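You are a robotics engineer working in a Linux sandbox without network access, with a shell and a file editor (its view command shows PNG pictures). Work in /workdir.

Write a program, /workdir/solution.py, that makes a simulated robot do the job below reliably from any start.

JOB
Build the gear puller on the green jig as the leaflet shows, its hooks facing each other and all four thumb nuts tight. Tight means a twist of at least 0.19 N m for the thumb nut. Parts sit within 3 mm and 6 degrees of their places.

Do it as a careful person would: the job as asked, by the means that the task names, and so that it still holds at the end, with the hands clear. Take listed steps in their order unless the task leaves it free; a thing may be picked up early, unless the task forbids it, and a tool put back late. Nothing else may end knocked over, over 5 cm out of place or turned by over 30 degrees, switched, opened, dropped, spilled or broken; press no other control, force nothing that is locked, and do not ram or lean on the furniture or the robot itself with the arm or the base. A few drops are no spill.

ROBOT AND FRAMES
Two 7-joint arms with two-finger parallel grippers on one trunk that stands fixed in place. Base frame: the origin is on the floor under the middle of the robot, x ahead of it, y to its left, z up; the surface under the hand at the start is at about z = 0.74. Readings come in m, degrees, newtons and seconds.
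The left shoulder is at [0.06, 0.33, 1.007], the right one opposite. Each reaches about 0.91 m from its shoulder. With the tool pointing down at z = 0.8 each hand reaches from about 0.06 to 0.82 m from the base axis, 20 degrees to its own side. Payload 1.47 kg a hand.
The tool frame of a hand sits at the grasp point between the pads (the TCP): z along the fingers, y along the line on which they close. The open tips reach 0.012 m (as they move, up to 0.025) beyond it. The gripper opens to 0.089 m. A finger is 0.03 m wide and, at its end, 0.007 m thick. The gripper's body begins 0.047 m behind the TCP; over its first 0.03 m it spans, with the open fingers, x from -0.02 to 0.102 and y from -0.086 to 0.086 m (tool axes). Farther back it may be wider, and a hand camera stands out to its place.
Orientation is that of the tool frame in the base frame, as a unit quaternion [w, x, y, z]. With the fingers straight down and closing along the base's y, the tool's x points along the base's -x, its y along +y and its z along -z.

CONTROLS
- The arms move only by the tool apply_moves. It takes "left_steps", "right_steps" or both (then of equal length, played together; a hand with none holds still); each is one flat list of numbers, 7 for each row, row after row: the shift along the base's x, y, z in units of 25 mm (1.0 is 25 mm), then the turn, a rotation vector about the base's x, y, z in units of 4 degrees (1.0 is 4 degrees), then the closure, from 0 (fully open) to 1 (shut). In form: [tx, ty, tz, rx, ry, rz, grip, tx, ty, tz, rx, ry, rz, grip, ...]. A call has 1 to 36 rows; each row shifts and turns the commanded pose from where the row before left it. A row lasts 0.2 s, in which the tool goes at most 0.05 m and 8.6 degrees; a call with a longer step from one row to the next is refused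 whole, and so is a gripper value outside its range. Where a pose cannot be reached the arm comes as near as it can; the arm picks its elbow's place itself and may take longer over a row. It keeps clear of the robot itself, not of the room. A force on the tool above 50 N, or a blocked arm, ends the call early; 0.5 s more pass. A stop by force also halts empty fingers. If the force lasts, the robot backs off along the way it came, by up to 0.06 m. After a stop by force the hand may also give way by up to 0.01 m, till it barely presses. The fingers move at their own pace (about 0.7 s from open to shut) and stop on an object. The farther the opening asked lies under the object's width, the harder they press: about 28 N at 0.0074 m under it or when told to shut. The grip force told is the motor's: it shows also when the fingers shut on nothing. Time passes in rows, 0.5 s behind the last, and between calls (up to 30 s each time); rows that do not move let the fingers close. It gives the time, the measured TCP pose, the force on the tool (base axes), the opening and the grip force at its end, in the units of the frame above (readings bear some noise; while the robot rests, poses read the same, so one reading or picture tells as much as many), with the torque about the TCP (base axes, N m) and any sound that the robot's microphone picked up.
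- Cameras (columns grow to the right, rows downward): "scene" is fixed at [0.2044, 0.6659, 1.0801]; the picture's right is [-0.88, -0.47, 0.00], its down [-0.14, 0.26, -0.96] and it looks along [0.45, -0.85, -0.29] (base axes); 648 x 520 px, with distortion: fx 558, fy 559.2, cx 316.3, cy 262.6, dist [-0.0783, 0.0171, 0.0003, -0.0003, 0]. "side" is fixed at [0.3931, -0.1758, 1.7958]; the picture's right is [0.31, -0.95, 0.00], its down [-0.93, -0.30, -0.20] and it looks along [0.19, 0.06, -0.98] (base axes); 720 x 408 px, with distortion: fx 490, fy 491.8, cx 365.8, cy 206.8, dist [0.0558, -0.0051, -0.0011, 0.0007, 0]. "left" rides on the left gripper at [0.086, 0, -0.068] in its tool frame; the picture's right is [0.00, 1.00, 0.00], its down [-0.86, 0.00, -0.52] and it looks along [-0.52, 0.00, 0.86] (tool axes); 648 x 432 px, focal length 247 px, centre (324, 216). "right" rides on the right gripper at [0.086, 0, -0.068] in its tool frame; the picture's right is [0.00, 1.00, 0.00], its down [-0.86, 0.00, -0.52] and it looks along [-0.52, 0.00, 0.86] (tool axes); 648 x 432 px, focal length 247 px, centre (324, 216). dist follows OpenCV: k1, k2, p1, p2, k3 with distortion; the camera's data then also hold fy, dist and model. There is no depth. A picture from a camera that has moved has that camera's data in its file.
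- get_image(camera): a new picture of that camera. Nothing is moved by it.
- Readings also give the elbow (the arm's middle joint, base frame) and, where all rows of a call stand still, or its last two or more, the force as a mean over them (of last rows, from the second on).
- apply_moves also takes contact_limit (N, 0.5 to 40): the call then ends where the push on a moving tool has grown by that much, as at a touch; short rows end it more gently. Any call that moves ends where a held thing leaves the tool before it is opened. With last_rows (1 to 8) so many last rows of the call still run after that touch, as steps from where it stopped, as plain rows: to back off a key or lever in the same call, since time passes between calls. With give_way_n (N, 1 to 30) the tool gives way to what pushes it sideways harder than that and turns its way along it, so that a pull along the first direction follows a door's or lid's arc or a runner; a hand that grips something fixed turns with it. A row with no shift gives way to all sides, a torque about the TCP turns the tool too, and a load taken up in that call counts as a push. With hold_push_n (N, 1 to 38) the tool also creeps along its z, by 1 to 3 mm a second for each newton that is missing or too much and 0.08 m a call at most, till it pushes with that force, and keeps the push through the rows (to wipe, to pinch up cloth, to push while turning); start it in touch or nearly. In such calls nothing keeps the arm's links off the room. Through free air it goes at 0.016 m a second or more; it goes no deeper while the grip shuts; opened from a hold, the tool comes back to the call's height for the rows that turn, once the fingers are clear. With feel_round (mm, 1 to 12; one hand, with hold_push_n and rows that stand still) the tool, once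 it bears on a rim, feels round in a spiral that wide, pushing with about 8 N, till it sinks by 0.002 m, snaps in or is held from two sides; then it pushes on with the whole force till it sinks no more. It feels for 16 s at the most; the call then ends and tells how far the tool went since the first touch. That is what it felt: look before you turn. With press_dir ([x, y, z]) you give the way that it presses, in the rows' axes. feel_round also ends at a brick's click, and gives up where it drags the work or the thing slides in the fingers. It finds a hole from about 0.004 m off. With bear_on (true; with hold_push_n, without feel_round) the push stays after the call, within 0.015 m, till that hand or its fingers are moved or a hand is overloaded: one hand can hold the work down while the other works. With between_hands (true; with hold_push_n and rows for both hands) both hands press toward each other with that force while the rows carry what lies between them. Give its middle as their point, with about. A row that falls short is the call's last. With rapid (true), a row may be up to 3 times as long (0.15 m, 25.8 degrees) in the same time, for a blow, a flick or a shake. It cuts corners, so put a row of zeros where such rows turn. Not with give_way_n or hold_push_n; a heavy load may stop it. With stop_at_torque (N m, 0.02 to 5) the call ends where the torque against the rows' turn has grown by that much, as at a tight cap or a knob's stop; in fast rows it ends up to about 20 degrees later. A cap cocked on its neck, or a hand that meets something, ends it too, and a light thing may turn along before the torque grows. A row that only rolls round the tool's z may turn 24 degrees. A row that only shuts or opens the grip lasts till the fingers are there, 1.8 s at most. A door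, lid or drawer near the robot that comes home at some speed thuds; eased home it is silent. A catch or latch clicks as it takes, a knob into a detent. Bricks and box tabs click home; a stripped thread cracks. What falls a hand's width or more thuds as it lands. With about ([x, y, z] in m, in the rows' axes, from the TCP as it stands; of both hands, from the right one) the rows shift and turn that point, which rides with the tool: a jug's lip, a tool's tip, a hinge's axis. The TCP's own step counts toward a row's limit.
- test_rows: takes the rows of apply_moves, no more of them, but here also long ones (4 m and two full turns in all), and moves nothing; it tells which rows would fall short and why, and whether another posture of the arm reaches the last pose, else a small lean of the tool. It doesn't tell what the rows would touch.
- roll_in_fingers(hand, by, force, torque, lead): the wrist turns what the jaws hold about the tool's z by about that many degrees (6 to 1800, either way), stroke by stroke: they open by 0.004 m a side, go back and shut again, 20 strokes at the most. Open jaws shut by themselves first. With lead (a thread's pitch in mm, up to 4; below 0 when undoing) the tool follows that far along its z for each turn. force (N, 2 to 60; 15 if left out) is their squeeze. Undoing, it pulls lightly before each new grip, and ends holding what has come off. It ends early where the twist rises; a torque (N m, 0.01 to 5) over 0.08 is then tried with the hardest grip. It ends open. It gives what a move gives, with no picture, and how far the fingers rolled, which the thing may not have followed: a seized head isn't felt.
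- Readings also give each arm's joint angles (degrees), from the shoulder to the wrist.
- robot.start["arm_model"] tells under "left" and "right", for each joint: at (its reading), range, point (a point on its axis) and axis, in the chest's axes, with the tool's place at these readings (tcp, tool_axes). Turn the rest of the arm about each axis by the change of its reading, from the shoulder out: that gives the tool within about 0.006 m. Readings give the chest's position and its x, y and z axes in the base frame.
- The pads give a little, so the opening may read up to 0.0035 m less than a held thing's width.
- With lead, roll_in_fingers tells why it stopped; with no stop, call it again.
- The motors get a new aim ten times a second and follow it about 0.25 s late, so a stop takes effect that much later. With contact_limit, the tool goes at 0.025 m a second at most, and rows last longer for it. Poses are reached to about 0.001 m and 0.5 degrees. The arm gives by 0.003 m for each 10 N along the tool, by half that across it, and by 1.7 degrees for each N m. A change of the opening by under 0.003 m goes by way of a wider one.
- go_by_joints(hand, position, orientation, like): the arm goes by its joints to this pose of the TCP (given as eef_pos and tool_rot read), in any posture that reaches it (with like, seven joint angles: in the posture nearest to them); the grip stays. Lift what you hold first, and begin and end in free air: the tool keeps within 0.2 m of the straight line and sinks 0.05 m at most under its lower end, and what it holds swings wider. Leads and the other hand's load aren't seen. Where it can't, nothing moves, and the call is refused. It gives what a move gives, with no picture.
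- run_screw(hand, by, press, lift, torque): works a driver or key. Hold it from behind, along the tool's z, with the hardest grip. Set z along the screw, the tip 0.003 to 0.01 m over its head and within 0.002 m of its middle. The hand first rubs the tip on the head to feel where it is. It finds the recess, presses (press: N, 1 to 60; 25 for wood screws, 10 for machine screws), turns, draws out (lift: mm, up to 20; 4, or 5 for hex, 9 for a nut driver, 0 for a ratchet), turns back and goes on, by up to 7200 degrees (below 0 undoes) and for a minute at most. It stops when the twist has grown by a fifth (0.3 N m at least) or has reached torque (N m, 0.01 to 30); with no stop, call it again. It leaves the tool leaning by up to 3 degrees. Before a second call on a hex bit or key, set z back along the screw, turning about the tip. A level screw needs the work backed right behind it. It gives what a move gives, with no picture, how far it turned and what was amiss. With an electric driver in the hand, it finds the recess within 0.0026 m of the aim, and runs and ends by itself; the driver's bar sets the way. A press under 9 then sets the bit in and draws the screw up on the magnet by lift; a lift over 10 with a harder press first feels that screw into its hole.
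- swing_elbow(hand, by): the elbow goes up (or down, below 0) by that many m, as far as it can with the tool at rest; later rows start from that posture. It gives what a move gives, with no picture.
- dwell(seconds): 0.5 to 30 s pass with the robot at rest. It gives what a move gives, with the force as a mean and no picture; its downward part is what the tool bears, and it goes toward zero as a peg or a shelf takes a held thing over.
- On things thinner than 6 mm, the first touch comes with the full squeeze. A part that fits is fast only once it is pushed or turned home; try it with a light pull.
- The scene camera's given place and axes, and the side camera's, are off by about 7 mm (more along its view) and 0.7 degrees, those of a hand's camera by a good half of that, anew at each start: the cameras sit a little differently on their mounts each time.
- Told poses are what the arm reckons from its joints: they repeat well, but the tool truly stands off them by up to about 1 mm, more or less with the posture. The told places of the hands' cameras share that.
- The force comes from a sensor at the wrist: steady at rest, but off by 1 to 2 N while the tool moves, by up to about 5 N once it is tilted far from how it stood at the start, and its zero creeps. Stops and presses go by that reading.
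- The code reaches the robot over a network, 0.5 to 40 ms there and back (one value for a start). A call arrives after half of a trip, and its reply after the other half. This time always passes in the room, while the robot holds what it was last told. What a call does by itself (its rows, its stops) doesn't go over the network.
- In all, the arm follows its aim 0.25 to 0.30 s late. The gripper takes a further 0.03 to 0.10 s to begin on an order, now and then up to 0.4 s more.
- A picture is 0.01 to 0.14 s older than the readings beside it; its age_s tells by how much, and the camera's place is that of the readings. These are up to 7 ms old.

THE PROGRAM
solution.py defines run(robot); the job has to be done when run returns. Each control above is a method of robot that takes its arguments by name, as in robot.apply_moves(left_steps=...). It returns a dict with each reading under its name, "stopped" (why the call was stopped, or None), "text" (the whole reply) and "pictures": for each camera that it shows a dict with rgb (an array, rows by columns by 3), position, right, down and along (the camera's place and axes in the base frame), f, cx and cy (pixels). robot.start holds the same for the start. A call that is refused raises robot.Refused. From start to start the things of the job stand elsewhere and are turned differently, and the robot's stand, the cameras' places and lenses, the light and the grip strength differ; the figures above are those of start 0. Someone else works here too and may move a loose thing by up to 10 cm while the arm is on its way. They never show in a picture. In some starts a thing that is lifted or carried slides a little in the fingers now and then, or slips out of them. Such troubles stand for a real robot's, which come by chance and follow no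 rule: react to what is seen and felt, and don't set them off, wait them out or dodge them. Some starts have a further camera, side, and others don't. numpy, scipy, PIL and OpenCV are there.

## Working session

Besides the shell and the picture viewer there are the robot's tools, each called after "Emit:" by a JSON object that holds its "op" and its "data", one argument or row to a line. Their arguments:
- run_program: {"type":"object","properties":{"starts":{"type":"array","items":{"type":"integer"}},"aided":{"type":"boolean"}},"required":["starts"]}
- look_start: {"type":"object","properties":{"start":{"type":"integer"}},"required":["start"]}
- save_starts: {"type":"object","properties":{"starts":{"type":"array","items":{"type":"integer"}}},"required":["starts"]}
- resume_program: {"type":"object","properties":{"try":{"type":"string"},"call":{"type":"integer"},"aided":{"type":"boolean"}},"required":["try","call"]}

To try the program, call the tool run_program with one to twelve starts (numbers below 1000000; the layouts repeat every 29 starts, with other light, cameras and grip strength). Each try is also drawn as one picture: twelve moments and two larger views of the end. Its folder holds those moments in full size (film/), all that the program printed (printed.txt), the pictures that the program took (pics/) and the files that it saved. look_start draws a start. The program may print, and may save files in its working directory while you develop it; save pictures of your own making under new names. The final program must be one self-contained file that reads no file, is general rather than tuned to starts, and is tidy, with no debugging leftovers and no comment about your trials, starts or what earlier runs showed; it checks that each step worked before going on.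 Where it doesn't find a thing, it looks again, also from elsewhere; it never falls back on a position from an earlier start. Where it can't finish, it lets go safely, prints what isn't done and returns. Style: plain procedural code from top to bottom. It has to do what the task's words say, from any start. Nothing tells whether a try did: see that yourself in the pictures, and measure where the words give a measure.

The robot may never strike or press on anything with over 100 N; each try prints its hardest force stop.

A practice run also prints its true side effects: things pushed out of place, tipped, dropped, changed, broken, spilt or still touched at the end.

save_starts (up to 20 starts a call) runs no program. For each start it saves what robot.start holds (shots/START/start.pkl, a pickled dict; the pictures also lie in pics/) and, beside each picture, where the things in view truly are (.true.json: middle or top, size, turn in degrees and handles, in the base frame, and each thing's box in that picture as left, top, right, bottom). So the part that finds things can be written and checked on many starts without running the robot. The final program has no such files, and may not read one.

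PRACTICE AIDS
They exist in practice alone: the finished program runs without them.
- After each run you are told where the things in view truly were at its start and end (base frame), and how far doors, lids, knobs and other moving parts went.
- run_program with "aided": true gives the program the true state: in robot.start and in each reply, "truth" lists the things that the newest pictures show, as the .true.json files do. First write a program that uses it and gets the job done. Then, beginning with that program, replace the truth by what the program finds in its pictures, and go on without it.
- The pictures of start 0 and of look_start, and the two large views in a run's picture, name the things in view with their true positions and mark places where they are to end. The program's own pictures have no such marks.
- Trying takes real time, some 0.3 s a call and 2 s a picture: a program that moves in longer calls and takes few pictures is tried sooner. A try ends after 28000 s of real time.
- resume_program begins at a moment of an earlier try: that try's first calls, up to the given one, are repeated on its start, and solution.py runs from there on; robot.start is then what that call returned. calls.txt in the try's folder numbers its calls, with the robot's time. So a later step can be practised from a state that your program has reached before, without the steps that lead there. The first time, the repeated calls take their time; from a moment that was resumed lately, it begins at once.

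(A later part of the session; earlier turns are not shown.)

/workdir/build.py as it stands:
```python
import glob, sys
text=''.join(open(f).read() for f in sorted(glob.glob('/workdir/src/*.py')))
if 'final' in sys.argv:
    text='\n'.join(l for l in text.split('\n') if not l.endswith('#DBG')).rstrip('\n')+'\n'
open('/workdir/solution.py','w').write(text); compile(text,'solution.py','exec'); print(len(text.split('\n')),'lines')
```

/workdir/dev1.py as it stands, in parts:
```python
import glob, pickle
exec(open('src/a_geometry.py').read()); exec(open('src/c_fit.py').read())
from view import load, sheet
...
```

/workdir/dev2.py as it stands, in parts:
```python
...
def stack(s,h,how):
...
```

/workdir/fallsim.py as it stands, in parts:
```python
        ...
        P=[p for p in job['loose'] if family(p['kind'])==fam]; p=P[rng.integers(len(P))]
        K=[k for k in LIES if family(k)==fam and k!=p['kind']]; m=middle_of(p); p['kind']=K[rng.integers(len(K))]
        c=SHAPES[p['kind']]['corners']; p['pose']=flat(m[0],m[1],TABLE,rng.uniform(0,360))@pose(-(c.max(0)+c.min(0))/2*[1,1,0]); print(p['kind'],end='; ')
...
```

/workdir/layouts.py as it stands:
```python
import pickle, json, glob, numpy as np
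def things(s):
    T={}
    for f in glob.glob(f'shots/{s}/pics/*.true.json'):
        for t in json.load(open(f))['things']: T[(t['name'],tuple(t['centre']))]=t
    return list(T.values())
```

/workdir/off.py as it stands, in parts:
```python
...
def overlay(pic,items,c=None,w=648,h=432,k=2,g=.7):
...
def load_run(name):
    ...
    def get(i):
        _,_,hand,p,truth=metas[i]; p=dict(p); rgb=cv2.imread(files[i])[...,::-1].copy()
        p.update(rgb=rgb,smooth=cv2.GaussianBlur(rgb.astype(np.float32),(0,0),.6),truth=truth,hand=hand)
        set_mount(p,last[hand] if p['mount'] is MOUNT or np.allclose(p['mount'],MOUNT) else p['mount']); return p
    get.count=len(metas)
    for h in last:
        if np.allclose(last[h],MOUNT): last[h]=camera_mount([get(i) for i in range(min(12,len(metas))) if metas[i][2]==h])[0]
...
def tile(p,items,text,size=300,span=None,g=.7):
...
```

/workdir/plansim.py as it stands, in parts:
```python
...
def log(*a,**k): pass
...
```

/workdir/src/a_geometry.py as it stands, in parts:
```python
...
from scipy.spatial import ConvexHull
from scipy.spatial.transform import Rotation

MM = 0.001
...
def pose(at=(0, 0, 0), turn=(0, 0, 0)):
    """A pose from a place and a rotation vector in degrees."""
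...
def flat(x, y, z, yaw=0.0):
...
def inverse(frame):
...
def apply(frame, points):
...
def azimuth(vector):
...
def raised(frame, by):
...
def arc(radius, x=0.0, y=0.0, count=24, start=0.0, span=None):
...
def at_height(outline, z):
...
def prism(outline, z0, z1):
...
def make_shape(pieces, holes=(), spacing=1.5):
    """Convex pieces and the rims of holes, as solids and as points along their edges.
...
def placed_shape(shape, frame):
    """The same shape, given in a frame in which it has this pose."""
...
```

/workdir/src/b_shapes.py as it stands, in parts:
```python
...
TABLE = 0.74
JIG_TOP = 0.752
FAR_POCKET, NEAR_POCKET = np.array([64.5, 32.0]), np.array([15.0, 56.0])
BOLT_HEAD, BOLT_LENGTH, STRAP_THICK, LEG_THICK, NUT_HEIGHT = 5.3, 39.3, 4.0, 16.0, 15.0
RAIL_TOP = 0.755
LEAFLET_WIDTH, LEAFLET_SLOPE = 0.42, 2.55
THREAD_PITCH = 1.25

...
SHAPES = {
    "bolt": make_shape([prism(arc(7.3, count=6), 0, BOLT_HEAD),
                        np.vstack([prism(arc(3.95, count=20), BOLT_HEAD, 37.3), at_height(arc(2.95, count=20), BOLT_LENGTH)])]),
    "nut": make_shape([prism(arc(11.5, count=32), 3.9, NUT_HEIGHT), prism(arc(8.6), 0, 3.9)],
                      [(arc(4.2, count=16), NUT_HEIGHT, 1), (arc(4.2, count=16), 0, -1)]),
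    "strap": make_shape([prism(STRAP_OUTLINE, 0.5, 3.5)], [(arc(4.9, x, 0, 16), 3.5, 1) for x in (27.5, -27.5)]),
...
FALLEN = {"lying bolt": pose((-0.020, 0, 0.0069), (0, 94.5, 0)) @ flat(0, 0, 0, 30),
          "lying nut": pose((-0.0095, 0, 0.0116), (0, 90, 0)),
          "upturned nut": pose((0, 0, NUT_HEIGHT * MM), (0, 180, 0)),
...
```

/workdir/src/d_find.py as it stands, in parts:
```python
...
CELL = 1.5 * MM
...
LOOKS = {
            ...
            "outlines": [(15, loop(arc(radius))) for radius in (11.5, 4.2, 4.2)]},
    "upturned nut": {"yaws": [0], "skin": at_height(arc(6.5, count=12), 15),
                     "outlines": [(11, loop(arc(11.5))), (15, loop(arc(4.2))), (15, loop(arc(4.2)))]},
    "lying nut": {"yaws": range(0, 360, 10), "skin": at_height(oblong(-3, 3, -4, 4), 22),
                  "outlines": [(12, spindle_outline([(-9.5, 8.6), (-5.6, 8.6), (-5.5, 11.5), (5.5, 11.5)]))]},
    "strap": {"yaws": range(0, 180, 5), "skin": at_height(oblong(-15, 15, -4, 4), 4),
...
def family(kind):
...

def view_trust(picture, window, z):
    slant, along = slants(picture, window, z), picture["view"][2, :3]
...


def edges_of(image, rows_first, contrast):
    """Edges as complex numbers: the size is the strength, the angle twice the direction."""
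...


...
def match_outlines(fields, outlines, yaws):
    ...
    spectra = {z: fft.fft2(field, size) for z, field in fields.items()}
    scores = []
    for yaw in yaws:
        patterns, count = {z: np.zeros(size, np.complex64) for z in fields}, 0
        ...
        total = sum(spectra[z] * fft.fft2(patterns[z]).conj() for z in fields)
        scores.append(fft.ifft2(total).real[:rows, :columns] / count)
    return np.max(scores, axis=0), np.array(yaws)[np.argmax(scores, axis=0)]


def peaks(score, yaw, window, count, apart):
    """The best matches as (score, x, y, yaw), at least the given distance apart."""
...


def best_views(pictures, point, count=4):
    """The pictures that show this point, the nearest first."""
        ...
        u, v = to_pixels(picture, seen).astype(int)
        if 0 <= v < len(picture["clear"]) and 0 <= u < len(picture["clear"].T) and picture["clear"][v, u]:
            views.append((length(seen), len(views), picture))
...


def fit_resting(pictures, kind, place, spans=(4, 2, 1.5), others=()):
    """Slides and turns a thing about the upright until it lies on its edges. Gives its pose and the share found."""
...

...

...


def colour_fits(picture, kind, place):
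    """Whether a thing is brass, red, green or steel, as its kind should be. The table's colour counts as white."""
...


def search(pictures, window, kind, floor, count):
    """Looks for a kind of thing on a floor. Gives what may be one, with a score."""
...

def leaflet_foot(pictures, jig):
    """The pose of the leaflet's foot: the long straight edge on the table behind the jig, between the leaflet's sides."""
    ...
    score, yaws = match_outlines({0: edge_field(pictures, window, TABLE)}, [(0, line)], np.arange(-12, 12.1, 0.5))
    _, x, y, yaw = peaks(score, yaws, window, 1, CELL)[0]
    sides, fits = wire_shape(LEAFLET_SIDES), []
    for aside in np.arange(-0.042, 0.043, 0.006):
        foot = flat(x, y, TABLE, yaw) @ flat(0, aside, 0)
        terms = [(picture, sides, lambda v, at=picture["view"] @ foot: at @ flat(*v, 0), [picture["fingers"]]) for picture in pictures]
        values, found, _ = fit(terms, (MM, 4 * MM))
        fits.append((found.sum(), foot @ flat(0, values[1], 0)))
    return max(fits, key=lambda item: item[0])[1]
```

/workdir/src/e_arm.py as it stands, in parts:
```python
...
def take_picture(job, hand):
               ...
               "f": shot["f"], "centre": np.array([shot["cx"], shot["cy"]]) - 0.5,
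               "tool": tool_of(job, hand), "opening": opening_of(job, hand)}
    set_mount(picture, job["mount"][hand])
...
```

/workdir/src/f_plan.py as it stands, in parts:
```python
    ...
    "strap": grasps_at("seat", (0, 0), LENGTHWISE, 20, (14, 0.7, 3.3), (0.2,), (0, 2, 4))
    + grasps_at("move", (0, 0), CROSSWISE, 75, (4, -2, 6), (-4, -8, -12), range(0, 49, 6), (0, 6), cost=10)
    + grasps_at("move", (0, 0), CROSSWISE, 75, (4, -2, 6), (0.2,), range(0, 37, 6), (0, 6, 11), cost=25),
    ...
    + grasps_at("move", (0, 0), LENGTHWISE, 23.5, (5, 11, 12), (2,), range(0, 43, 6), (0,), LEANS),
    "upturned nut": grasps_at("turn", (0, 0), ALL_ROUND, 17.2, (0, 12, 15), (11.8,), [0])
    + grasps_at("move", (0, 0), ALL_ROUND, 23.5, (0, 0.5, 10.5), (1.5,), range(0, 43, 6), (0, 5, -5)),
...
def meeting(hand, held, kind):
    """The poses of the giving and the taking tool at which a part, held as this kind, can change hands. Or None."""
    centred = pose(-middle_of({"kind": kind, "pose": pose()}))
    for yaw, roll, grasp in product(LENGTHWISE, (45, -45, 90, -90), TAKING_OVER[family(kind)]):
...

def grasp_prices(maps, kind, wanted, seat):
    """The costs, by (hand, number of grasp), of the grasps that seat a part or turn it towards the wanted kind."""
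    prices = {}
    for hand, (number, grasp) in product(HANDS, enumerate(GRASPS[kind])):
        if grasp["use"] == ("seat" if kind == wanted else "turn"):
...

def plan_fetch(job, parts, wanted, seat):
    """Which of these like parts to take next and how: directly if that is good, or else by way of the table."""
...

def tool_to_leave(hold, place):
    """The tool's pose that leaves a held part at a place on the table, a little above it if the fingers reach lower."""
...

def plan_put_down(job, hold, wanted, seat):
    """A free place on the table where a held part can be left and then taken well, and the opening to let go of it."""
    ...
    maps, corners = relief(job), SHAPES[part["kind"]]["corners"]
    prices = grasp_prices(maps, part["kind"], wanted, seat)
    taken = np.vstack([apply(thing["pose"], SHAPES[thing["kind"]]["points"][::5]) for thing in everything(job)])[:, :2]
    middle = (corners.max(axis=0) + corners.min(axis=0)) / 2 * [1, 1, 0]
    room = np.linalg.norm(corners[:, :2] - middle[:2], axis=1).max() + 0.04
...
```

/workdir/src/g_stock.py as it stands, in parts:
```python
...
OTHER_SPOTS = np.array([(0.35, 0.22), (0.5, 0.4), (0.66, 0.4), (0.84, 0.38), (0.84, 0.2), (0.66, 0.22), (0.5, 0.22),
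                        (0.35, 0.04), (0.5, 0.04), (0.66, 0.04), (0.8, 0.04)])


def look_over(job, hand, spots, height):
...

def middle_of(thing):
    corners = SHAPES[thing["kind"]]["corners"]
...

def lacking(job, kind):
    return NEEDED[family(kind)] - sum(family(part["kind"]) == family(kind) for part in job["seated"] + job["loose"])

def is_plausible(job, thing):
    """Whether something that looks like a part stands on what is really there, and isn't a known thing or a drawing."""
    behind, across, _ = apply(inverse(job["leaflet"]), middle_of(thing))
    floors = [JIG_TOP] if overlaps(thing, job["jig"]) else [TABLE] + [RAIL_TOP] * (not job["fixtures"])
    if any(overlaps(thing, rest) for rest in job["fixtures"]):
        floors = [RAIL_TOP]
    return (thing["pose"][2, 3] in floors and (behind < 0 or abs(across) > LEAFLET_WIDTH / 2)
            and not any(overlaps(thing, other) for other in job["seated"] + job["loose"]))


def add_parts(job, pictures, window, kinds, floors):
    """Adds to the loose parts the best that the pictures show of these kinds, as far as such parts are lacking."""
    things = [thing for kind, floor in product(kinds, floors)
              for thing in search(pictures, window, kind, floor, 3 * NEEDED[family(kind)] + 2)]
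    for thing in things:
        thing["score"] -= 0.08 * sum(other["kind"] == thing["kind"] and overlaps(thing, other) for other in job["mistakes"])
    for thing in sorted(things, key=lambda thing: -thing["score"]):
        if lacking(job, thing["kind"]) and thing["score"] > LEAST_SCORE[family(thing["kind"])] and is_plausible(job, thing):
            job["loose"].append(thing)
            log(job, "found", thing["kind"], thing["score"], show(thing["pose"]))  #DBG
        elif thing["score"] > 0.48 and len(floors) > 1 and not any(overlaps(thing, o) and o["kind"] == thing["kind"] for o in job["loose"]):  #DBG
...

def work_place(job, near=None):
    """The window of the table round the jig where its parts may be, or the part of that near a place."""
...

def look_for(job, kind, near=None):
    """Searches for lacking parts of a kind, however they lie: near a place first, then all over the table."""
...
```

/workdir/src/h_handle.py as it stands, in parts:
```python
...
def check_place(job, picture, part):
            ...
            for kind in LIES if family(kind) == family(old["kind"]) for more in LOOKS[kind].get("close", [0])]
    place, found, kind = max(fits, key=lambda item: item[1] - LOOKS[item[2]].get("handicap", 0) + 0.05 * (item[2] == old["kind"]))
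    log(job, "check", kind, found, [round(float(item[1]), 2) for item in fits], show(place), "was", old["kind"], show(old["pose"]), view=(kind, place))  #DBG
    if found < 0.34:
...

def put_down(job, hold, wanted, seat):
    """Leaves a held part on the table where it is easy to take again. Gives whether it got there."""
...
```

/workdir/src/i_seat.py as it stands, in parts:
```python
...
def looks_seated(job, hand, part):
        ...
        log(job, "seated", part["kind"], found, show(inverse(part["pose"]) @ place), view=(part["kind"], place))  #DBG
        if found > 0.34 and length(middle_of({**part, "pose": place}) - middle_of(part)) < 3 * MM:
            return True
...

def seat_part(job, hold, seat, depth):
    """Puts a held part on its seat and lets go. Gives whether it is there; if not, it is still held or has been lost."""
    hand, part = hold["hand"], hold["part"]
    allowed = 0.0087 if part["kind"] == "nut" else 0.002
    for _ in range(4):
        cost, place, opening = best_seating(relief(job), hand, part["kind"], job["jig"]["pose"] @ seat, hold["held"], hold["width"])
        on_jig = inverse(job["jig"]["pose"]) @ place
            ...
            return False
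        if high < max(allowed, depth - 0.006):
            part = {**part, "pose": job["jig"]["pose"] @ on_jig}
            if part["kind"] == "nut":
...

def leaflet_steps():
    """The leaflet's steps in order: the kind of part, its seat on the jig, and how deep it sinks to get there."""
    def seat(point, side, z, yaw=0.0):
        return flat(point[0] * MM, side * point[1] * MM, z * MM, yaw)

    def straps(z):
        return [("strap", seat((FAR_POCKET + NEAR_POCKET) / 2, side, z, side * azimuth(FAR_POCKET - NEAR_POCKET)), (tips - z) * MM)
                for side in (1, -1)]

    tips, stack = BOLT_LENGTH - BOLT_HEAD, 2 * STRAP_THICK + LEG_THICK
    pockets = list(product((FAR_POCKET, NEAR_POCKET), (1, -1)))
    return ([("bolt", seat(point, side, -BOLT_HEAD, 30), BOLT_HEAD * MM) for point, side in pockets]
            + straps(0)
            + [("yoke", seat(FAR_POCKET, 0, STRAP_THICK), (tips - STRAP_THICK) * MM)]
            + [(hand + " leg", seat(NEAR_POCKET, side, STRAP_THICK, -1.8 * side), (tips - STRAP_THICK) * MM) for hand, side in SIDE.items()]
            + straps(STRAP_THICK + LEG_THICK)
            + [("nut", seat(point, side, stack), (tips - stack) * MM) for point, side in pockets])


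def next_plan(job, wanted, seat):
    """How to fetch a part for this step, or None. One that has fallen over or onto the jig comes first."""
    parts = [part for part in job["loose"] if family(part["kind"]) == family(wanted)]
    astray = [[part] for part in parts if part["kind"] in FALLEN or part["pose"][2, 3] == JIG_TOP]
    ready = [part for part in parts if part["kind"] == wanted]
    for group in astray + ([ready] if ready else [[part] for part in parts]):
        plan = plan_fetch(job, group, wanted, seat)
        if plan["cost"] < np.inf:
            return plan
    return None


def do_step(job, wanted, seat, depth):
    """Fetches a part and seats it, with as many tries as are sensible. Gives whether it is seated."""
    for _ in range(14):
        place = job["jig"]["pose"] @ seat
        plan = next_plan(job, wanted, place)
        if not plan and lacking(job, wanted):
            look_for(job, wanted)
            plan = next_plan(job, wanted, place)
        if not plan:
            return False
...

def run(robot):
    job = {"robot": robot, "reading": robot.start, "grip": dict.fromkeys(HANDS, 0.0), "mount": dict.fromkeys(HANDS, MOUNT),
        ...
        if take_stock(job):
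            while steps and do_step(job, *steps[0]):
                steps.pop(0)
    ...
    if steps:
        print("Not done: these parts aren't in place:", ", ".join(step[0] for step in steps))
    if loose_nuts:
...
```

View /workdir/pics/m.png

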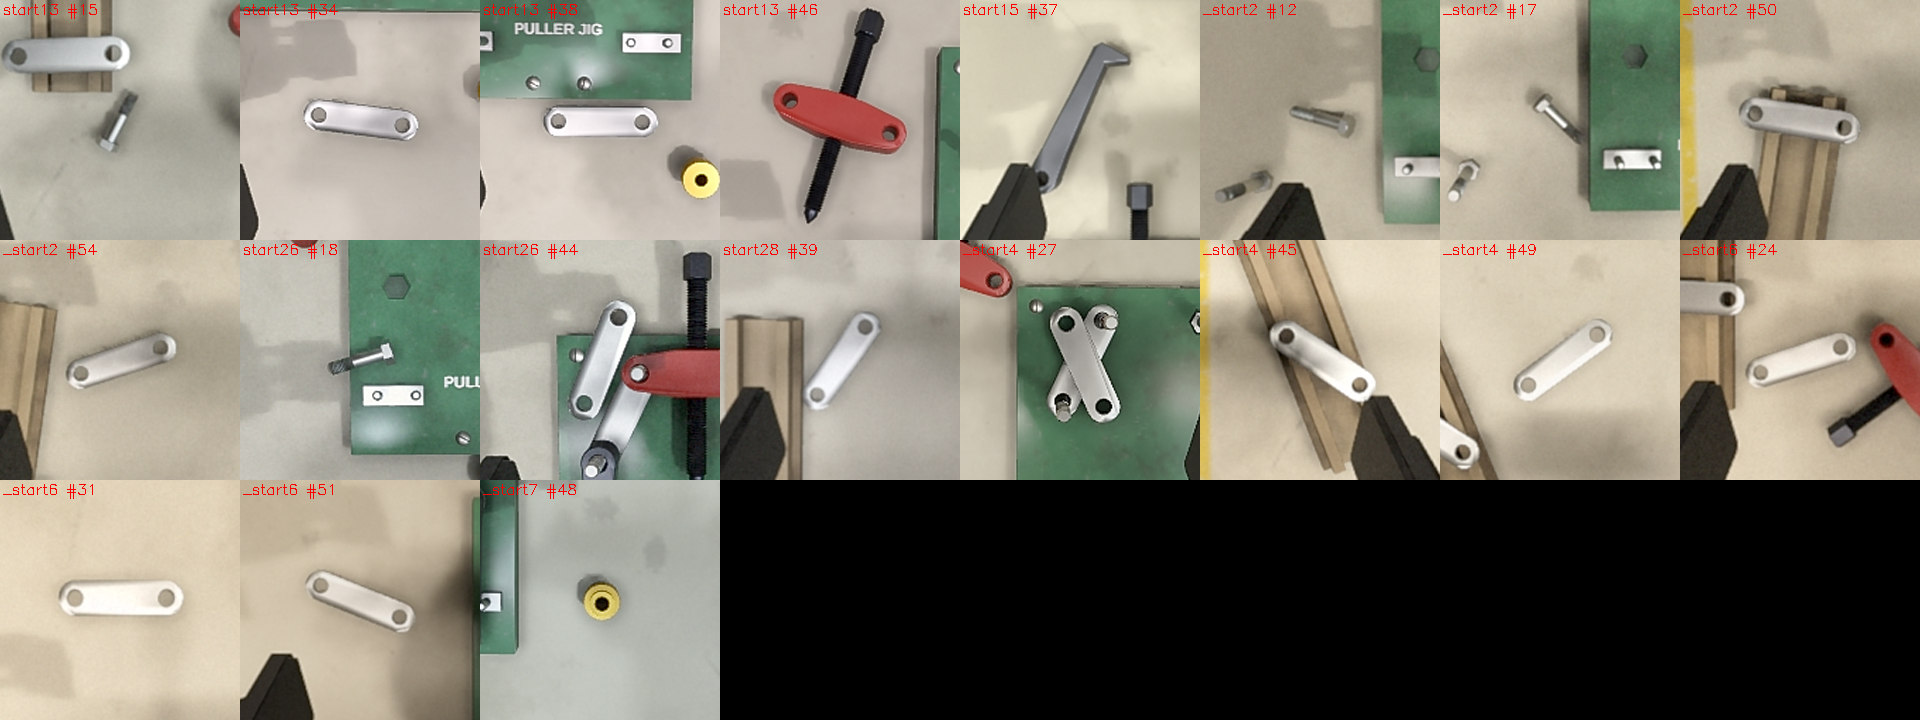

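```bash
cd /workdir; cat > /tmp/t.py <<'E'
exec(open('off.py').read())
ims=[]
for r,i,c in (('014_start7',52,(.574,-.105)),('014_start7',50,(.574,-.105)),('012_start22',28,(.436,-.025)),('014_start7',48,(.4544,-.1425))):
    get,views=load_run(r); p=get(i)
    for k in ('nut','upturned nut'):
        pl,f=fit_resting([p],k,flat(*c,TABLE),(7,4,2,1.5))
        if k=='nut':
            u=to_pixels(p,apply(p['view'],(*c,.748))); ims.append(cv2.resize(overlay(p,[],u,75,75,320/75),(320,320)))
        ims.append(tile(p,[(k,pl)],'%s %.2f'%(k,f),320,75))
sheet(ims,6,'m')
E
python3 /tmp/t.py; grep -h "check nut" runs/014*/log.txt | awk '{gsub(/[\[\],]/,""); printf "%.2f ",$8/$6}'
```

```text
0.49 0.47 0.47 0.48 0.49 0.53 0.40 0.55 0.44 0.41 0.50 0.54 0.52 0.51 0.42 0.41 0.49 0.49 0.50 0.50 0.44 0.73 0.46 0.44 0.47 0.46 0.45 0.49 0.48 0.44 0.47 0.47 0.49 0.47 0.46 0.46 0.45 0.56 0.47 0.46 0.49 0.50 0.47 0.52 0.46 0.42 0.42 0.86 0.58 0.26 0.47 0.42 
```

View /workdir/pics/m.png

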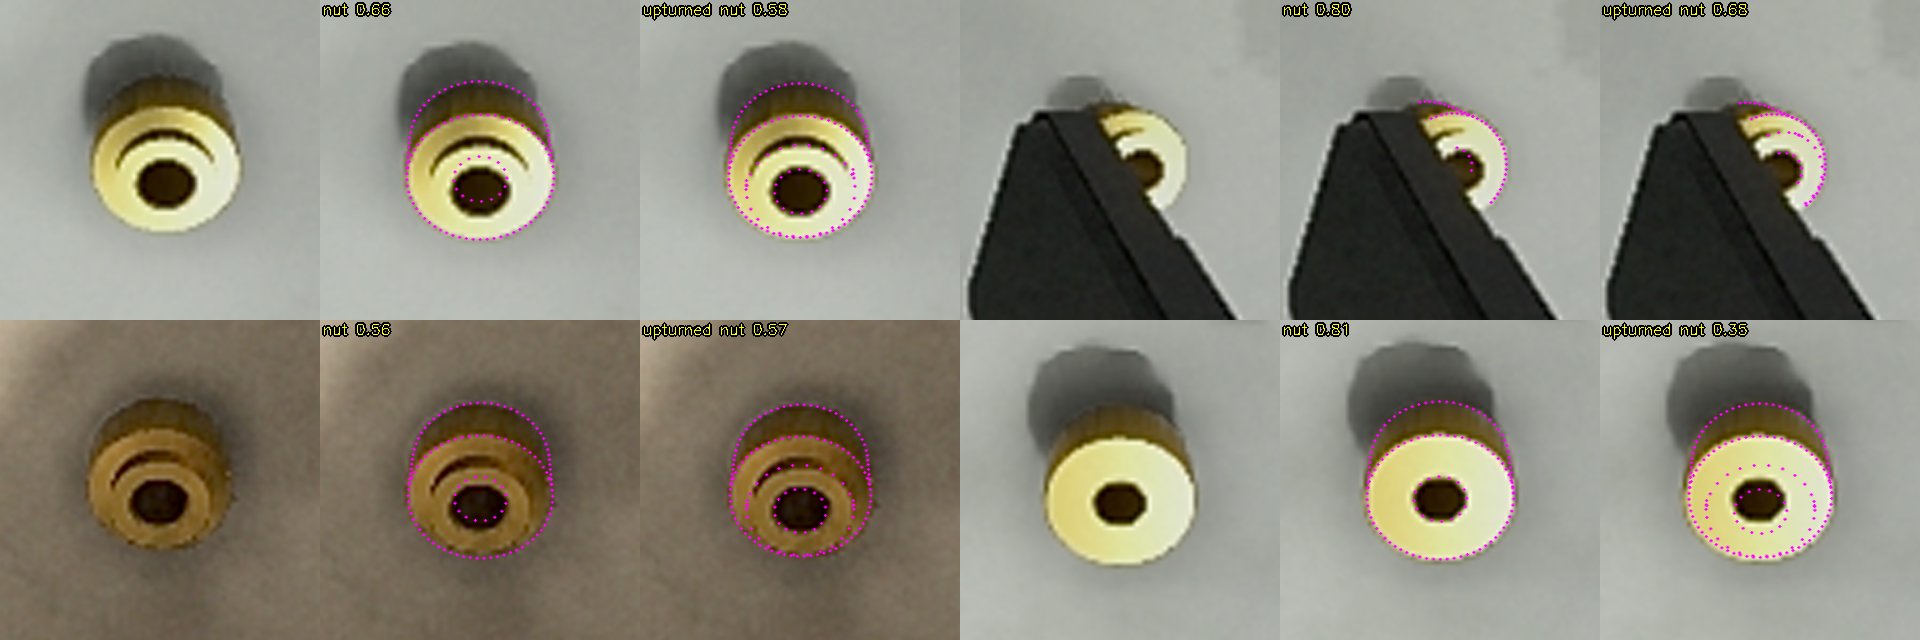

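```bash
cd /workdir && cat > /tmp/t.py <<'E'
exec(open('off.py').read())
D=[]
for r,i,c in (('014_start7',52,(.574,-.105)),('012_start22',28,(.436,-.025)),('014_start7',49,(.574,-.105)),('014_start7',51,(.574,-.105)),('014_start7',48,(.4544,-.1425))):
    get,views=load_run(r); D.append((get(i),c))
for rad in (7.0,7.4,7.7,8.0,8.3):
  for h in (3.0,3.5,4.0):
    s=make_shape([prism(arc(11.5, count=32), h, NUT_HEIGHT), prism(arc(rad), 0, h)],[(arc(4.2, count=16), NUT_HEIGHT, 1), (arc(4.2, count=16), 0, -1)])
    SHAPES['u']=placed_shape(s,LIES['upturned nut']); SHAPES['n']=s
    print(rad,h,[ '%.2f/%.2f'%tuple(fit_resting([p],k,flat(*c,TABLE),(7,4,2,1.5))[1] for k in 'un') for p,c in D])
E
python3 /tmp/t.py; grep -h TAKEN runs/012*/log.txt; grep -E "op 1[5-8]\.[0-9] 2" runs/012_start22/log.txt | cut -c1-140 | head -5
```

```text
7.0 3.0 ['0.57/0.59', '0.48/0.50', '0.56/0.72', '0.68/0.75', '0.41/0.79']
7.0 3.5 ['0.55/0.63', '0.49/0.54', '0.54/0.73', '0.67/0.75', '0.39/0.81']
7.0 4.0 ['0.52/0.66', '0.49/0.56', '0.53/0.74', '0.64/0.76', '0.36/0.81']
7.4 3.0 ['0.62/0.59', '0.52/0.50', '0.60/0.72', '0.70/0.75', '0.40/0.79']
7.4 3.5 ['0.59/0.63', '0.54/0.54', '0.59/0.73', '0.69/0.75', '0.38/0.81']
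7.4 4.0 ['0.54/0.66', '0.53/0.56', '0.57/0.74', '0.68/0.76', '0.35/0.81']
7.7 3.0 ['0.64/0.59', '0.58/0.50', '0.62/0.72', '0.70/0.75', '0.40/0.79']
7.7 3.5 ['0.62/0.63', '0.59/0.54', '0.61/0.73', '0.70/0.75', '0.38/0.81']
7.7 4.0 ['0.58/0.66', '0.60/0.56', '0.60/0.74', '0.70/0.76', '0.35/0.81']
8.0 3.0 ['0.62/0.59', '0.60/0.50', '0.60/0.72', '0.69/0.75', '0.39/0.79']
8.0 3.5 ['0.63/0.63', '0.63/0.54', '0.61/0.73', '0.70/0.75', '0.37/0.81']
8.0 4.0 ['0.60/0.66', '0.65/0.56', '0.61/0.74', '0.71/0.76', '0.35/0.81']
8.3 3.0 ['0.57/0.59', '0.58/0.50', '0.56/0.72', '0.67/0.75', '0.39/0.79']
8.3 3.5 ['0.60/0.63', '0.61/0.54', '0.57/0.73', '0.67/0.75', '0.36/0.81']
8.3 4.0 ['0.59/0.66', '0.63/0.56', '0.58/0.74', '0.68/0.76', '0.34/0.81']
  92.9 #12 TAKEN 0.0161
 225.1 #28 TAKEN 0.024
  92.9 #12    . l rows 1  (450.1 28.6 919.5 y0.1 t0.1,-89.9) F [0.20 -0.60 1.1] M [0.06 0.01 -0.04] op 16.1 28.1   HT nut -0.1 0.5 29.6 89 -
 103.0 #12    . l rows 18  (436.4 -25.3 806.8 y-29.9 t-0.2,0.2) F [0.00 0.90 -0.30] M [-0.15 -0.02 0.02] op 16.1 27.9   HT nut -0.1 0.8 28.8
 105.0 #12    . l rows 7 {'contact_limit': 6} (436.1 -24.8 782.0 y-30.0 t-0.1,0.1) F [-0.40 0.20 0.30] M [-0.03 -0.07 -0.01] op 16.1 28.1   
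 107.3 #12    . l rows 12 {'contact_limit': 3} (436.3 -24.7 776.9 y-30.0 t-0.1,0.1) F [-0.60 0.20 0.50] M [-0.03 -0.09 0.01] op 16.1 27.9 st
 212.2 #28    . l rows 1  (436.5 -24.4 777.2 y-45.0 t0.1,-0.1) F [-0.90 0.50 0.80] M [-0.09 -0.15 -0.01] op 16.1 27.7   HT nut 0.1 0.8 29.2 
```

```bash
cd /workdir && cp -r src src_v3 && python3 - <<'E'
import re
def sub(f,a,b,n=1):
    s=open(f).read(); assert s.count(a)>=1,(f,a); open(f,'w').write(s.replace(a,b) if n==0 else s.replace(a,b,n))
def between(f,a,b,new):
    s=open(f).read(); i=s.index(a); j=s.index(b,i) if b else len(s); open(f,'w').write(s[:i]+new+s[j:])
B,D,E_,F,G,H,I=['src/'+x+'.py' for x in ('b_shapes','d_find','e_arm','f_plan','g_stock','h_handle','i_seat')]
sub(B,'[prism(arc(11.5, count=32), 3.9, NUT_HEIGHT), prism(arc(8.6), 0, 3.9)]','[prism(arc(11.5, count=32), 3.8, NUT_HEIGHT), prism(arc(8), 0, 3.8)]')
sub(B,'RAIL_TOP = 0.755\n','RAIL_TOP = 0.755\nFLOORS = (TABLE, JIG_TOP, RAIL_TOP)\n')
sub(D,'[(-9.5, 8.6), (-5.6, 8.6), (-5.5, 11.5), (5.5, 11.5)]','[(-9.5, 8), (-5.7, 8), (-5.6, 11.5), (5.5, 11.5)]')
sub(D,'"upturned nut": {"yaws": [0], "skin": at_height(arc(6.5, count=12), 15),','"upturned nut": {"yaws": [0], "skin": at_height(arc(6.5, count=12), 15), "favour": 0.14,')
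sub(F,'ALL_ROUND, 17.2, (0, 12, 15)','ALL_ROUND, 16.1, (0, 12, 15)')
between(D,'def view_trust','def edges_of','''def in_sight(picture, points):
    """Which points the leaflet doesn't hide from the camera."""
    to_sheet = np.array([[1, 0], [0, 1], [-1 / LEAFLET_SLOPE, 0]])
    eye, points = (apply(inverse(picture["leaflet"]), at) @ to_sheet for at in (inverse(picture["view"])[:3, 3], points))
    behind = np.maximum(points[..., 0], 0)
    across = eye[1] + (points[..., 1] - eye[1]) * eye[0] / (eye[0] - behind)
    return (behind == 0) | (np.abs(across) > LEAFLET_WIDTH / 2)


def view_trust(picture, window, z):
    slant, along, (x, y) = slants(picture, window, z), picture["view"][2, :3], grid(window)
    shown = (slant.real * along[0] + slant.imag * along[1] > along[2]) & in_sight(picture, np.dstack([x, y, np.full_like(x, z)]))
    return from_above(picture, picture["clear"], window, z) * shown / (1 + np.abs(slant) ** 4)


''')
sub(D,'''    scores = []
    for yaw in yaws:''','''    best, best_yaw = np.full((rows, columns), -1.0), np.zeros((rows, columns))
    for yaw in yaws:''')
sub(D,'''        scores.append(fft.ifft2(total).real[:rows, :columns] / count)
    return np.max(scores, axis=0), np.array(yaws)[np.argmax(scores, axis=0)]
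''','''        score = fft.ifft2(total).real[:rows, :columns] / count
        best, best_yaw = np.maximum(best, score), np.where(score > best, yaw, best_yaw)
    return best, best_yaw
''')
between(D,'def peaks','def best_views','''def peaks(score, window, count):
    """The best matches, each as its cell and its x and y."""
    score, out = score.copy(), []
    for _ in range(count):
        row, column = np.unravel_index(score.argmax(), score.shape)
        out.append(((row, column), window[0] + row * CELL, window[2] + column * CELL))
        cv2.circle(score, (int(column), int(row)), int(15 * MM / CELL), -1, -1)
    return out


''')
sub(D,'''len(picture["clear"].T) and picture["clear"][v, u]:''','''len(picture["clear"].T) and picture["clear"][v, u] and in_sight(picture, point):''')
between(D,'def fit_resting','def colour_fits','''def middle_of(kind, place):
    corners = SHAPES[kind]["corners"]
    return apply(place, (corners.max(axis=0) + corners.min(axis=0)) / 2)


def fit_thing(pictures, kind, place, spans=(4, 2, 1.5), others=(), free=False):
    """Lays a thing on its edges by sliding and turning it on its floor or, if free, in every way.

    Gives its pose and the share of its edges that was found.
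    """
    middle = middle_of(kind, place)

    def moved(values):
        x, y, yaw, z, roll, pitch = np.pad(values, (0, 6 - len(values)))
        return pose(middle + (x, y, z), (roll, pitch, yaw)) @ pose(-middle) @ place

    terms = [(picture, SHAPES[kind], lambda v, view=picture["view"]: view @ moved(v),
              [picture["fingers"]] + [(shape, picture["view"] @ frame) for shape, frame in others])
             for picture in pictures]
    values, found, _ = fit(terms, [4 * MM, 4 * MM, 15 if kind == "bolt" else 5] + [8 * MM, 10, 10] * free, spans)
    return moved(values), found.mean() if len(found) else 0.0


def best_of(fits):
    return max(fits, key=lambda item: item[1])


def fit_fallen(pictures, kind, start):
    """Fits a thing that may have fallen anywhere: flat on one of the floors, or else at any height and slant."""
    centre, fits = middle_of(kind, pose()), []
    for slant in ((0, 0, 0), (0, 22, 0), (0, -22, 0), (28, 0, 0), (-28, 0, 0)):
        fits.append(fit_thing(pictures, kind, start @ pose(centre, slant) @ pose(-centre), (7, 4, 2, 1.5), free=True))
        if fits[-1][1] > 0.5:
            break
    place, found = best_of(fits)
    x, y, _ = apply(place, centre)
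    level = [flat(x, y, floor, azimuth(place[:, 0])) @ pose(centre * (-1, -1, 0)) for floor in FLOORS]
    return best_of([(place, found - 0.05)] + [fit_thing(pictures, kind, at) for at in level if abs((at - place)[2, 3]) < 0.012])


''')
between(D,'def search','def leaflet_foot','''def match_kind(pictures, window, kind, floor):
    """How well a kind of thing fits on a floor at each cell, and at what yaw."""
    looks = LOOKS[kind]
    fields = {z: edge_field(pictures, window, floor + z * MM) for z in {z for z, _ in looks["outlines"]}}
    score, yaw = match_outlines(fields, looks["outlines"], looks["yaws"])
    if kind == "bolt":
        score = np.sqrt(np.maximum(score, 0) * np.maximum(shank_field(pictures, window, floor), 0)) * 1.7
    return score, yaw


def search(pictures, window, kind, count, floor=None):
    """Looks for a kind of thing on a floor or, with none given, at any height. Gives what may be one, with a score."""
    looks, heights = LOOKS[kind], [floor] if floor else TABLE + np.array([0, 13, 28, 42]) * MM
    scores, yaws = np.stack([match_kind(pictures, window, kind, height) for height in heights], axis=-1)
    out = []
    for cell, x, y in peaks(scores.max(axis=2), window, count):
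        match, yaw, z = max(zip(scores[cell], yaws[cell], heights))
        views = best_views(pictures, (x, y, z + 0.01))
        if views and match > 0.15:
            starts = [flat(x, y, z, yaw + more) @ flat(looks.get("origin", 0), 0, 0) for more in looks.get("also", [0])]
            place, _ = best_of((fit_thing if floor else fit_fallen)(views, kind, start) for start in starts)
            found = np.mean([fit_thing([view], kind, place, (3, 1.5))[1] for view in views])
            if any(colour_fits(view, kind, place) for view in views):
                out.append({"kind": kind, "pose": place, "score": np.cbrt(match * found ** 2) - looks.get("handicap", 0)})
    return out


''')
sub(D,'''    _, x, y, yaw = peaks(score, yaws, window, 1, CELL)[0]
''','''    cell, x, y = peaks(score, window, 1)[0]
''')
sub(D,'foot = flat(x, y, TABLE, yaw) @','foot = flat(x, y, TABLE, yaws[cell]) @')
sub(D,'''        fits.append((found.sum(), foot @ flat(0, values[1], 0)))
    return max(fits, key=lambda item: item[0])[1]''','''        fits.append((foot @ flat(0, values[1], 0), found.sum()))
    return best_of(fits)[0]''')
sub(E_,'"tool": tool_of(job, hand), "opening": opening_of(job, hand)}','"tool": tool_of(job, hand), "opening": opening_of(job, hand), "leaflet": job["leaflet"]}')
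# stock
between(G,'def middle_of','def lacking','''def place_of(thing):
    return middle_of(thing["kind"], thing["pose"])


def points_of(thing):
    return apply(thing["pose"], SHAPES[thing["kind"]]["points"][::3])


def depths(points, things):
    """How deep each point lies in the table or in one of the things; below 0, how far outside it is."""
    solids = [solid @ inverse(thing["pose"]) for thing in things for solid in SHAPES[thing["kind"]]["solids"]]
    return np.max([TABLE - points[:, 2]] + [-(points @ solid[:, :3].T + solid[:, 3]).max(axis=1) for solid in solids], axis=0)


def coincides(thing, others):
    """Whether much of a thing's upper half lies in or on the others."""
    points = points_of(thing)
    return (depths(points[points[:, 2] >= np.median(points[:, 2])], others) > -1.5 * MM).mean() > 0.3


''')
between(G,'def is_plausible','def work_place','''def is_plausible(job, thing):
    """Whether something that looks like a part rests on what is there, and is neither a known thing nor inside one."""
    depth = depths(points_of(thing), everything(job))
    rests = depth.max() > -5 * MM or (thing["pose"][2, 3] == RAIL_TOP and not job["fixtures"])
    return rests and (depth > 3 * MM).mean() < 0.15 and not coincides(thing, everything(job))


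def add_parts(job, things):
    """Adds the best of these things to the loose parts, as far as such parts are lacking."""
    for thing in things:
        thing["score"] -= 0.08 * sum(other["kind"] == thing["kind"] and coincides(thing, [other]) for other in job["mistakes"])
    for thing in sorted(things, key=lambda thing: -thing["score"]):
        if lacking(job, thing["kind"]) and thing["score"] > LEAST_SCORE[family(thing["kind"])] and is_plausible(job, thing):
            job["loose"].append(thing)
            log(job, "found", thing["kind"], thing["score"], show(thing["pose"]))  #DBG
        elif thing["score"] > 0.36 and job["reading"]["clock"] > 80 and not coincides(thing, job["seated"] + job["loose"][:-1]):  #DBG
            log(job, "   not", thing["kind"], thing["score"], show(thing["pose"]), is_plausible(job, thing))  #DBG


''')
between(G,'def look_for',None,'''def look_for(job, names, near=None):
    """Searches for the lacking parts of these names, however they lie: near a place first, then all over the table."""
    rounds = [(None, FIRST_SPOTS, 1.02), (None, OTHER_SPOTS, 0.97)]
    if near is not None:
        rounds[:0] = [(near, near + np.array(spots), 0.97) for spots in NEAR_SPOTS]
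    for middle, spots, height in rounds:
        kinds = [kind for kind in LIES if family(kind) in names and lacking(job, kind)]
        if not kinds:
            return
        log(job, "LOOK", "ALL OVER" if middle is None else "NEAR", names, middle)  #DBG
        if middle is None:
            pictures = look_all_over(job, spots, height)
        else:
            pictures = look_over(job, "left" if middle[1] > 0 else "right", spots, height)
        add_parts(job, [thing for kind in kinds for thing in search(pictures, work_place(job, middle), kind, 12)])


def note_rest(job):
    """Takes note of the straps' rest, from the straps that lie on it."""
    straps = np.array([part["pose"][:3, 3] for part in job["loose"] if part["kind"] == "strap" and part["pose"][2, 3] == RAIL_TOP])
    if len(straps) > 1:
        along = np.linalg.svd(straps - straps.mean(axis=0))[2][0]
        job["fixtures"] = [{"kind": "rest", "pose": flat(*straps.mean(axis=0)[:2], TABLE, azimuth(along))}]


def find_jig(pictures):
    jigs = [jig for jig in search(pictures, (0.3, 0.9, -0.45, 0.45), "jig", 2, JIG_TOP) if jig["score"] > 0.45]
    return max(jigs, key=lambda jig: jig["score"], default=None)


def take_stock(job):
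    """Finds the jig, the leaflet, the parts and the straps' rest. Gives whether the jig is there."""
    pictures = survey(job)
    job["jig"] = find_jig(pictures)
    if not job["jig"]:
        pictures += look_all_over(job, OTHER_SPOTS, 1.02)
        job["jig"] = find_jig(pictures)
    if not job["jig"]:
        return False
    job["leaflet"] = leaflet_foot(pictures, job["jig"]["pose"])
    log(job, "jig", job["jig"]["score"], show(job["jig"]["pose"]), "leaflet", show(job["leaflet"]))  #DBG
    for picture in pictures:
        picture["leaflet"] = job["leaflet"]
    for name, count in NEEDED.items():
        kinds, floor = [kind for kind in LIES if family(kind) == name and kind not in FALLEN], RAIL_TOP if name == "strap" else TABLE
        add_parts(job, [thing for kind in kinds for thing in search(pictures, work_place(job), kind, 3 * count + 2, floor)])
        note_rest(job)
    look_for(job, NEEDED)
    note_rest(job)
    return True
''')
sub(G,'(0.35, 0.04), (0.5, 0.04), (0.66, 0.04), (0.8, 0.04)])\n','(0.35, 0.04), (0.5, 0.04), (0.66, 0.04), (0.8, 0.04)])\nNEAR_SPOTS = [[(-0.07, 0), (0.03, 0.06), (0.03, -0.06)], [(-0.12, 0.07), (-0.12, -0.07), (-0.02, 0), (0.1, 0)]]\n')
for f in (F,H,I):
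    s=open(f).read()
    s=s.replace('middle_of({"kind": kind, "pose": pose()})','middle_of(kind, pose())').replace('middle_of({**part, "pose": place})','MIDDLE(part["kind"], place)')
    s=re.sub(r'middle_of\((part|other|thing|old)\)',r'place_of(\1)',s).replace('MIDDLE(','middle_of(').replace('fit_resting','fit_thing')
    open(f,'w').write(s)
sub(H,'look_for(job, kind, place_of(part)[:2])','look_for(job, [family(kind)], place_of(part)[:2])')
sub(H,'''    place, found, kind = max(fits, key=lambda item: item[1] - LOOKS[item[2]].get("handicap", 0) + 0.05 * (item[2] == old["kind"]))
''','''    bonus = {kind: looks.get("favour", 0) - looks.get("handicap", 0) + 0.05 * (kind == old["kind"]) for kind, looks in LOOKS.items()}
    place, found, kind = max(fits, key=lambda item: item[1] + bonus[item[2]])
''')
# planning
sub(F,'''    + grasps_at("move", (0, 0), CROSSWISE, 75, (4, -2, 6), (-4, -8, -12)''','''    + [grasp for x in (10, -10, 20, -20, 30, -30)
       for grasp in grasps_at("move", (x, 0), LENGTHWISE, 20, (14, 0.7, 3.3), (0.2,), (0, 3), cost=abs(x) / 3)]
    + grasps_at("move", (0, 0), CROSSWISE, 75, (4, -2, 6), (-4, -8, -12)''')
between(F,'def plan_fetch','def tool_to_leave','''def plan_fetch(job, parts, step, only_move=False):
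    """Which of these like parts to take for a step and how: directly if that is good, or else by way of the table."""
    maps, kind = relief(job), parts[0]["kind"]
    direct = {key: price + 3 * is_parked(job, key[0]) for key, price in grasp_prices(job, maps, kind, step).items()}
    by_table = {(hand, number): grasp["cost"] + 25 + min(direct.values(), default=np.inf) + 3 * is_parked(job, hand)
                for hand, (number, grasp) in product(HANDS, enumerate(GRASPS[kind]))}
    plans = []
    for part in parts:
        plan = best_grasp(maps, part, by_table)
        plans.append({**plan, "direct": False, "cost": plan["cost"] + 10 * part.get("moves", 0)})
        if part["pose"][2, 3] in FLOORS and not only_move:
            plans.append({**best_grasp(maps, part, direct), "direct": True})
    return {**min(plans, key=lambda plan: plan["cost"]), "step": step}


''')
sub(F,'''def grasp_prices(maps, kind, wanted, seat):
    """The costs, by (hand, number of grasp), of the grasps that seat a part or turn it towards the wanted kind."""
    prices = {}
''','''def grasp_prices(job, maps, kind, step):
    """The costs, by (hand, number of grasp), of the grasps that seat a part for a step, or turn it the way that is wanted."""
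    prices, wanted, seat = {}, step["kind"], job["jig"]["pose"] @ step["seat"]
''')
sub(F,'def plan_put_down(job, hold, wanted, seat):','def plan_put_down(job, hold, step):')
sub(F,'prices = grasp_prices(maps, part["kind"], wanted, seat)','prices = grasp_prices(job, maps, part["kind"], step)')
sub(F,'taken = np.vstack([apply(thing["pose"], SHAPES[thing["kind"]]["points"][::5]) for thing in everything(job)])[:, :2]','taken = np.vstack([points_of(thing) for thing in everything(job)])[:, :2]')
sub(F,'middle = (corners.max(axis=0) + corners.min(axis=0)) / 2 * [1, 1, 0]','middle = middle_of(part["kind"], pose()) * [1, 1, 0]')
sub(H,'def put_down(job, hold, wanted, seat):','def put_down(job, hold, step):')
sub(H,'plan_put_down(job, hold, wanted, seat)','plan_put_down(job, hold, step)')
# seating
sub(I,'def seat_part(job, hold, seat, depth):','def seat_part(job, hold, step):')
sub(I,'''    hand, part = hold["hand"], hold["part"]
    allowed =''','''    hand, part, seat, depth = hold["hand"], hold["part"], step["seat"], step["depth"]
    allowed =''')
sub(I,'''        if high < max(allowed, depth - 0.006):
''','''        if part["kind"] == "nut" and high < 0.004:
            part["kind"] = "upturned nut"
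            lift(job, hand, depth + 0.009 - high)
            return False
        if high < max(allowed, depth - 0.006):
''')
sub(I,'''    """Puts a held part on its seat and lets go. Gives whether it is there; if not, it is still held or has been lost."""
''','''    """Puts a held part on its seat and lets go. Gives whether it is there; if not, it is still held or has been lost.

    A nut that slides down its bolt without meeting the thread is upside down.
    """
''')
between(I,'def leaflet_steps','def run(robot)','''def leaflet_steps():
    """The leaflet's steps in order: the kind of part, its seat on the jig, and how deep it sinks to get there."""
    def step(kind, point, side, z, yaw=0.0):
        depth = BOLT_HEAD if kind == "bolt" else BOLT_LENGTH - BOLT_HEAD - z
        return {"kind": kind, "seat": flat(point[0] * MM, side * point[1] * MM, z * MM, side * yaw), "depth": depth * MM}

    def straps(z):
        return [step("strap", (FAR_POCKET + NEAR_POCKET) / 2, side, z, azimuth(FAR_POCKET - NEAR_POCKET)) for side in (1, -1)]

    pockets = list(product((FAR_POCKET, NEAR_POCKET), (1, -1)))
    return ([step("bolt", point, side, -BOLT_HEAD, 30) for point, side in pockets]
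            + straps(0)
            + [step("yoke", FAR_POCKET, 0, STRAP_THICK)]
            + [step(hand + " leg", NEAR_POCKET, side, STRAP_THICK, -1.8) for hand, side in SIDE.items()]
            + straps(STRAP_THICK + LEG_THICK)
            + [step("nut", point, side, 2 * STRAP_THICK + LEG_THICK) for point, side in pockets])


def plans_for(job, steps):
    """Plans that serve the first of the steps, the most pressing first.

    Before the yoke goes on, parts are moved that would end up under its spindle. A part that has fallen over or onto
    something comes before those that lie ready.
    """
    wanted = steps[0]["kind"]
    parts = [part for part in job["loose"] if family(part["kind"]) == family(wanted)]
    if wanted == "yoke":
        yoke = apply(job["jig"]["pose"] @ steps[0]["seat"], SHAPES["yoke"]["points"])
        for part in job["loose"]:
            if part["kind"] != "yoke" and cdist(points_of(part)[:, :2], yoke[:, :2]).min() < 0.015:
                step = min(steps, key=lambda step: (step["kind"] != part["kind"], family(step["kind"]) != family(part["kind"])))
                yield plan_fetch(job, [part], step, only_move=True)
    astray = [[part] for part in parts if part["kind"] in FALLEN or part["pose"][2, 3] not in (TABLE, RAIL_TOP)]
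    ready = [part for part in parts if part["kind"] == wanted]
    for group in astray + ([ready] if ready else [[part] for part in parts]):
        yield plan_fetch(job, group, steps[0])


def do_step(job, steps):
    """Fetches a part for the first of the steps and seats it, with as many tries as are sensible. Gives whether it is seated."""
    looks_left = 2
    for _ in range(24):
        plan = next((plan for plan in plans_for(job, steps) if plan["cost"] < np.inf), None)
        if not plan:
            log(job, "NO PLAN")  #DBG
            if not looks_left:
                return False
            looks_left -= 1
            look_anew(job, family(steps[0]["kind"]))
            continue
        hold, step = pick(job, plan), plan["step"]
        if not hold:
            continue
        if plan["direct"] and hold["part"]["kind"] != step["kind"]:
            turn_over(job, hold, step["kind"], plan["grasp"])
        elif plan["direct"] and seat_part(job, hold, step):
            return True
        if not (is_held(job, hold) and put_down(job, hold, step)):
            log(job, "LOST", step["kind"])  #DBG
            where = job["aim"][hold["hand"]][:2, 3]
            release(job, hold["hand"])
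            look_for(job, [family(step["kind"])], where)
    return False


def look_anew(job, name):
    """Doubts what is known of the loose parts of this name, and searches for them again."""
    parts = [part for part in job["loose"] if family(part["kind"]) == name]
    for part in parts:
        forget(job, part)
        job["mistakes"].append(part)
    look_for(job, [name], place_of(parts[0])[:2] if parts else None)


def release(job, hand):
    """Sets down whatever the shut fingers still hold, right where they are, and opens them."""
    job["aim"][hand] = tool_of(job, hand)
    if job["grip"][hand] == 1:
        send(job, hand, [job["aim"][hand]] * 3)
        if opening_of(job, hand) > 3 * MM:
            lower(job, hand, raised(job["aim"][hand], TABLE - job["aim"][hand][2, 3]), 0.003, 4)
        let_go(job, hand, opening_of(job, hand) + 0.008, 0.02)


''')
sub(I,'while steps and do_step(job, *steps[0]):','while steps and do_step(job, steps):')
sub(I,'", ".join(step[0] for step in steps)','", ".join(step["kind"] for step in steps)')
sub('src/a_geometry.py','from scipy.spatial.transform','from scipy.spatial.distance import cdist\nfrom scipy.spatial.transform')
sub('off.py',"truth=truth,hand=hand)","truth=truth,hand=hand,leaflet=get.leaflet)")
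sub('off.py',"    get.count=len(metas)\n","""    get.count=len(metas); get.leaflet=flat(2,0,TABLE)
    for l in open(d+'log.txt'):
        if 'leaflet (' in l:
            w=l.split('leaflet (')[1].split(); get.leaflet=flat(float(w[0])*MM,float(w[1])*MM,TABLE,float(w[3][1:].rstrip(')')))
            w=l.split('(')[1].split(); get.jig=flat(float(w[0])*MM,float(w[1])*MM,JIG_TOP,float(w[3][1:].rstrip(')'))); break
""")
E
python3 build.py; cat fallsim.py
```

```text
1644 lines
exec(open('plansim.py').read().split("if __name__")[0])
rng=np.random.default_rng(int(sys.argv[1]))
for s in map(int,sys.argv[2:]):
    job=fake(s)
    for fam in ('leg','nut','bolt'):
        P=[p for p in job['loose'] if family(p['kind'])==fam]; p=P[rng.integers(len(P))]
        K=[k for k in LIES if family(k)==fam and k!=p['kind']]; m=middle_of(p); p['kind']=K[rng.integers(len(K))]
        c=SHAPES[p['kind']]['corners']; p['pose']=flat(m[0],m[1],TABLE,rng.uniform(0,360))@pose(-(c.max(0)+c.min(0))/2*[1,1,0]); print(p['kind'],end='; ')
    sim(s,job)
```

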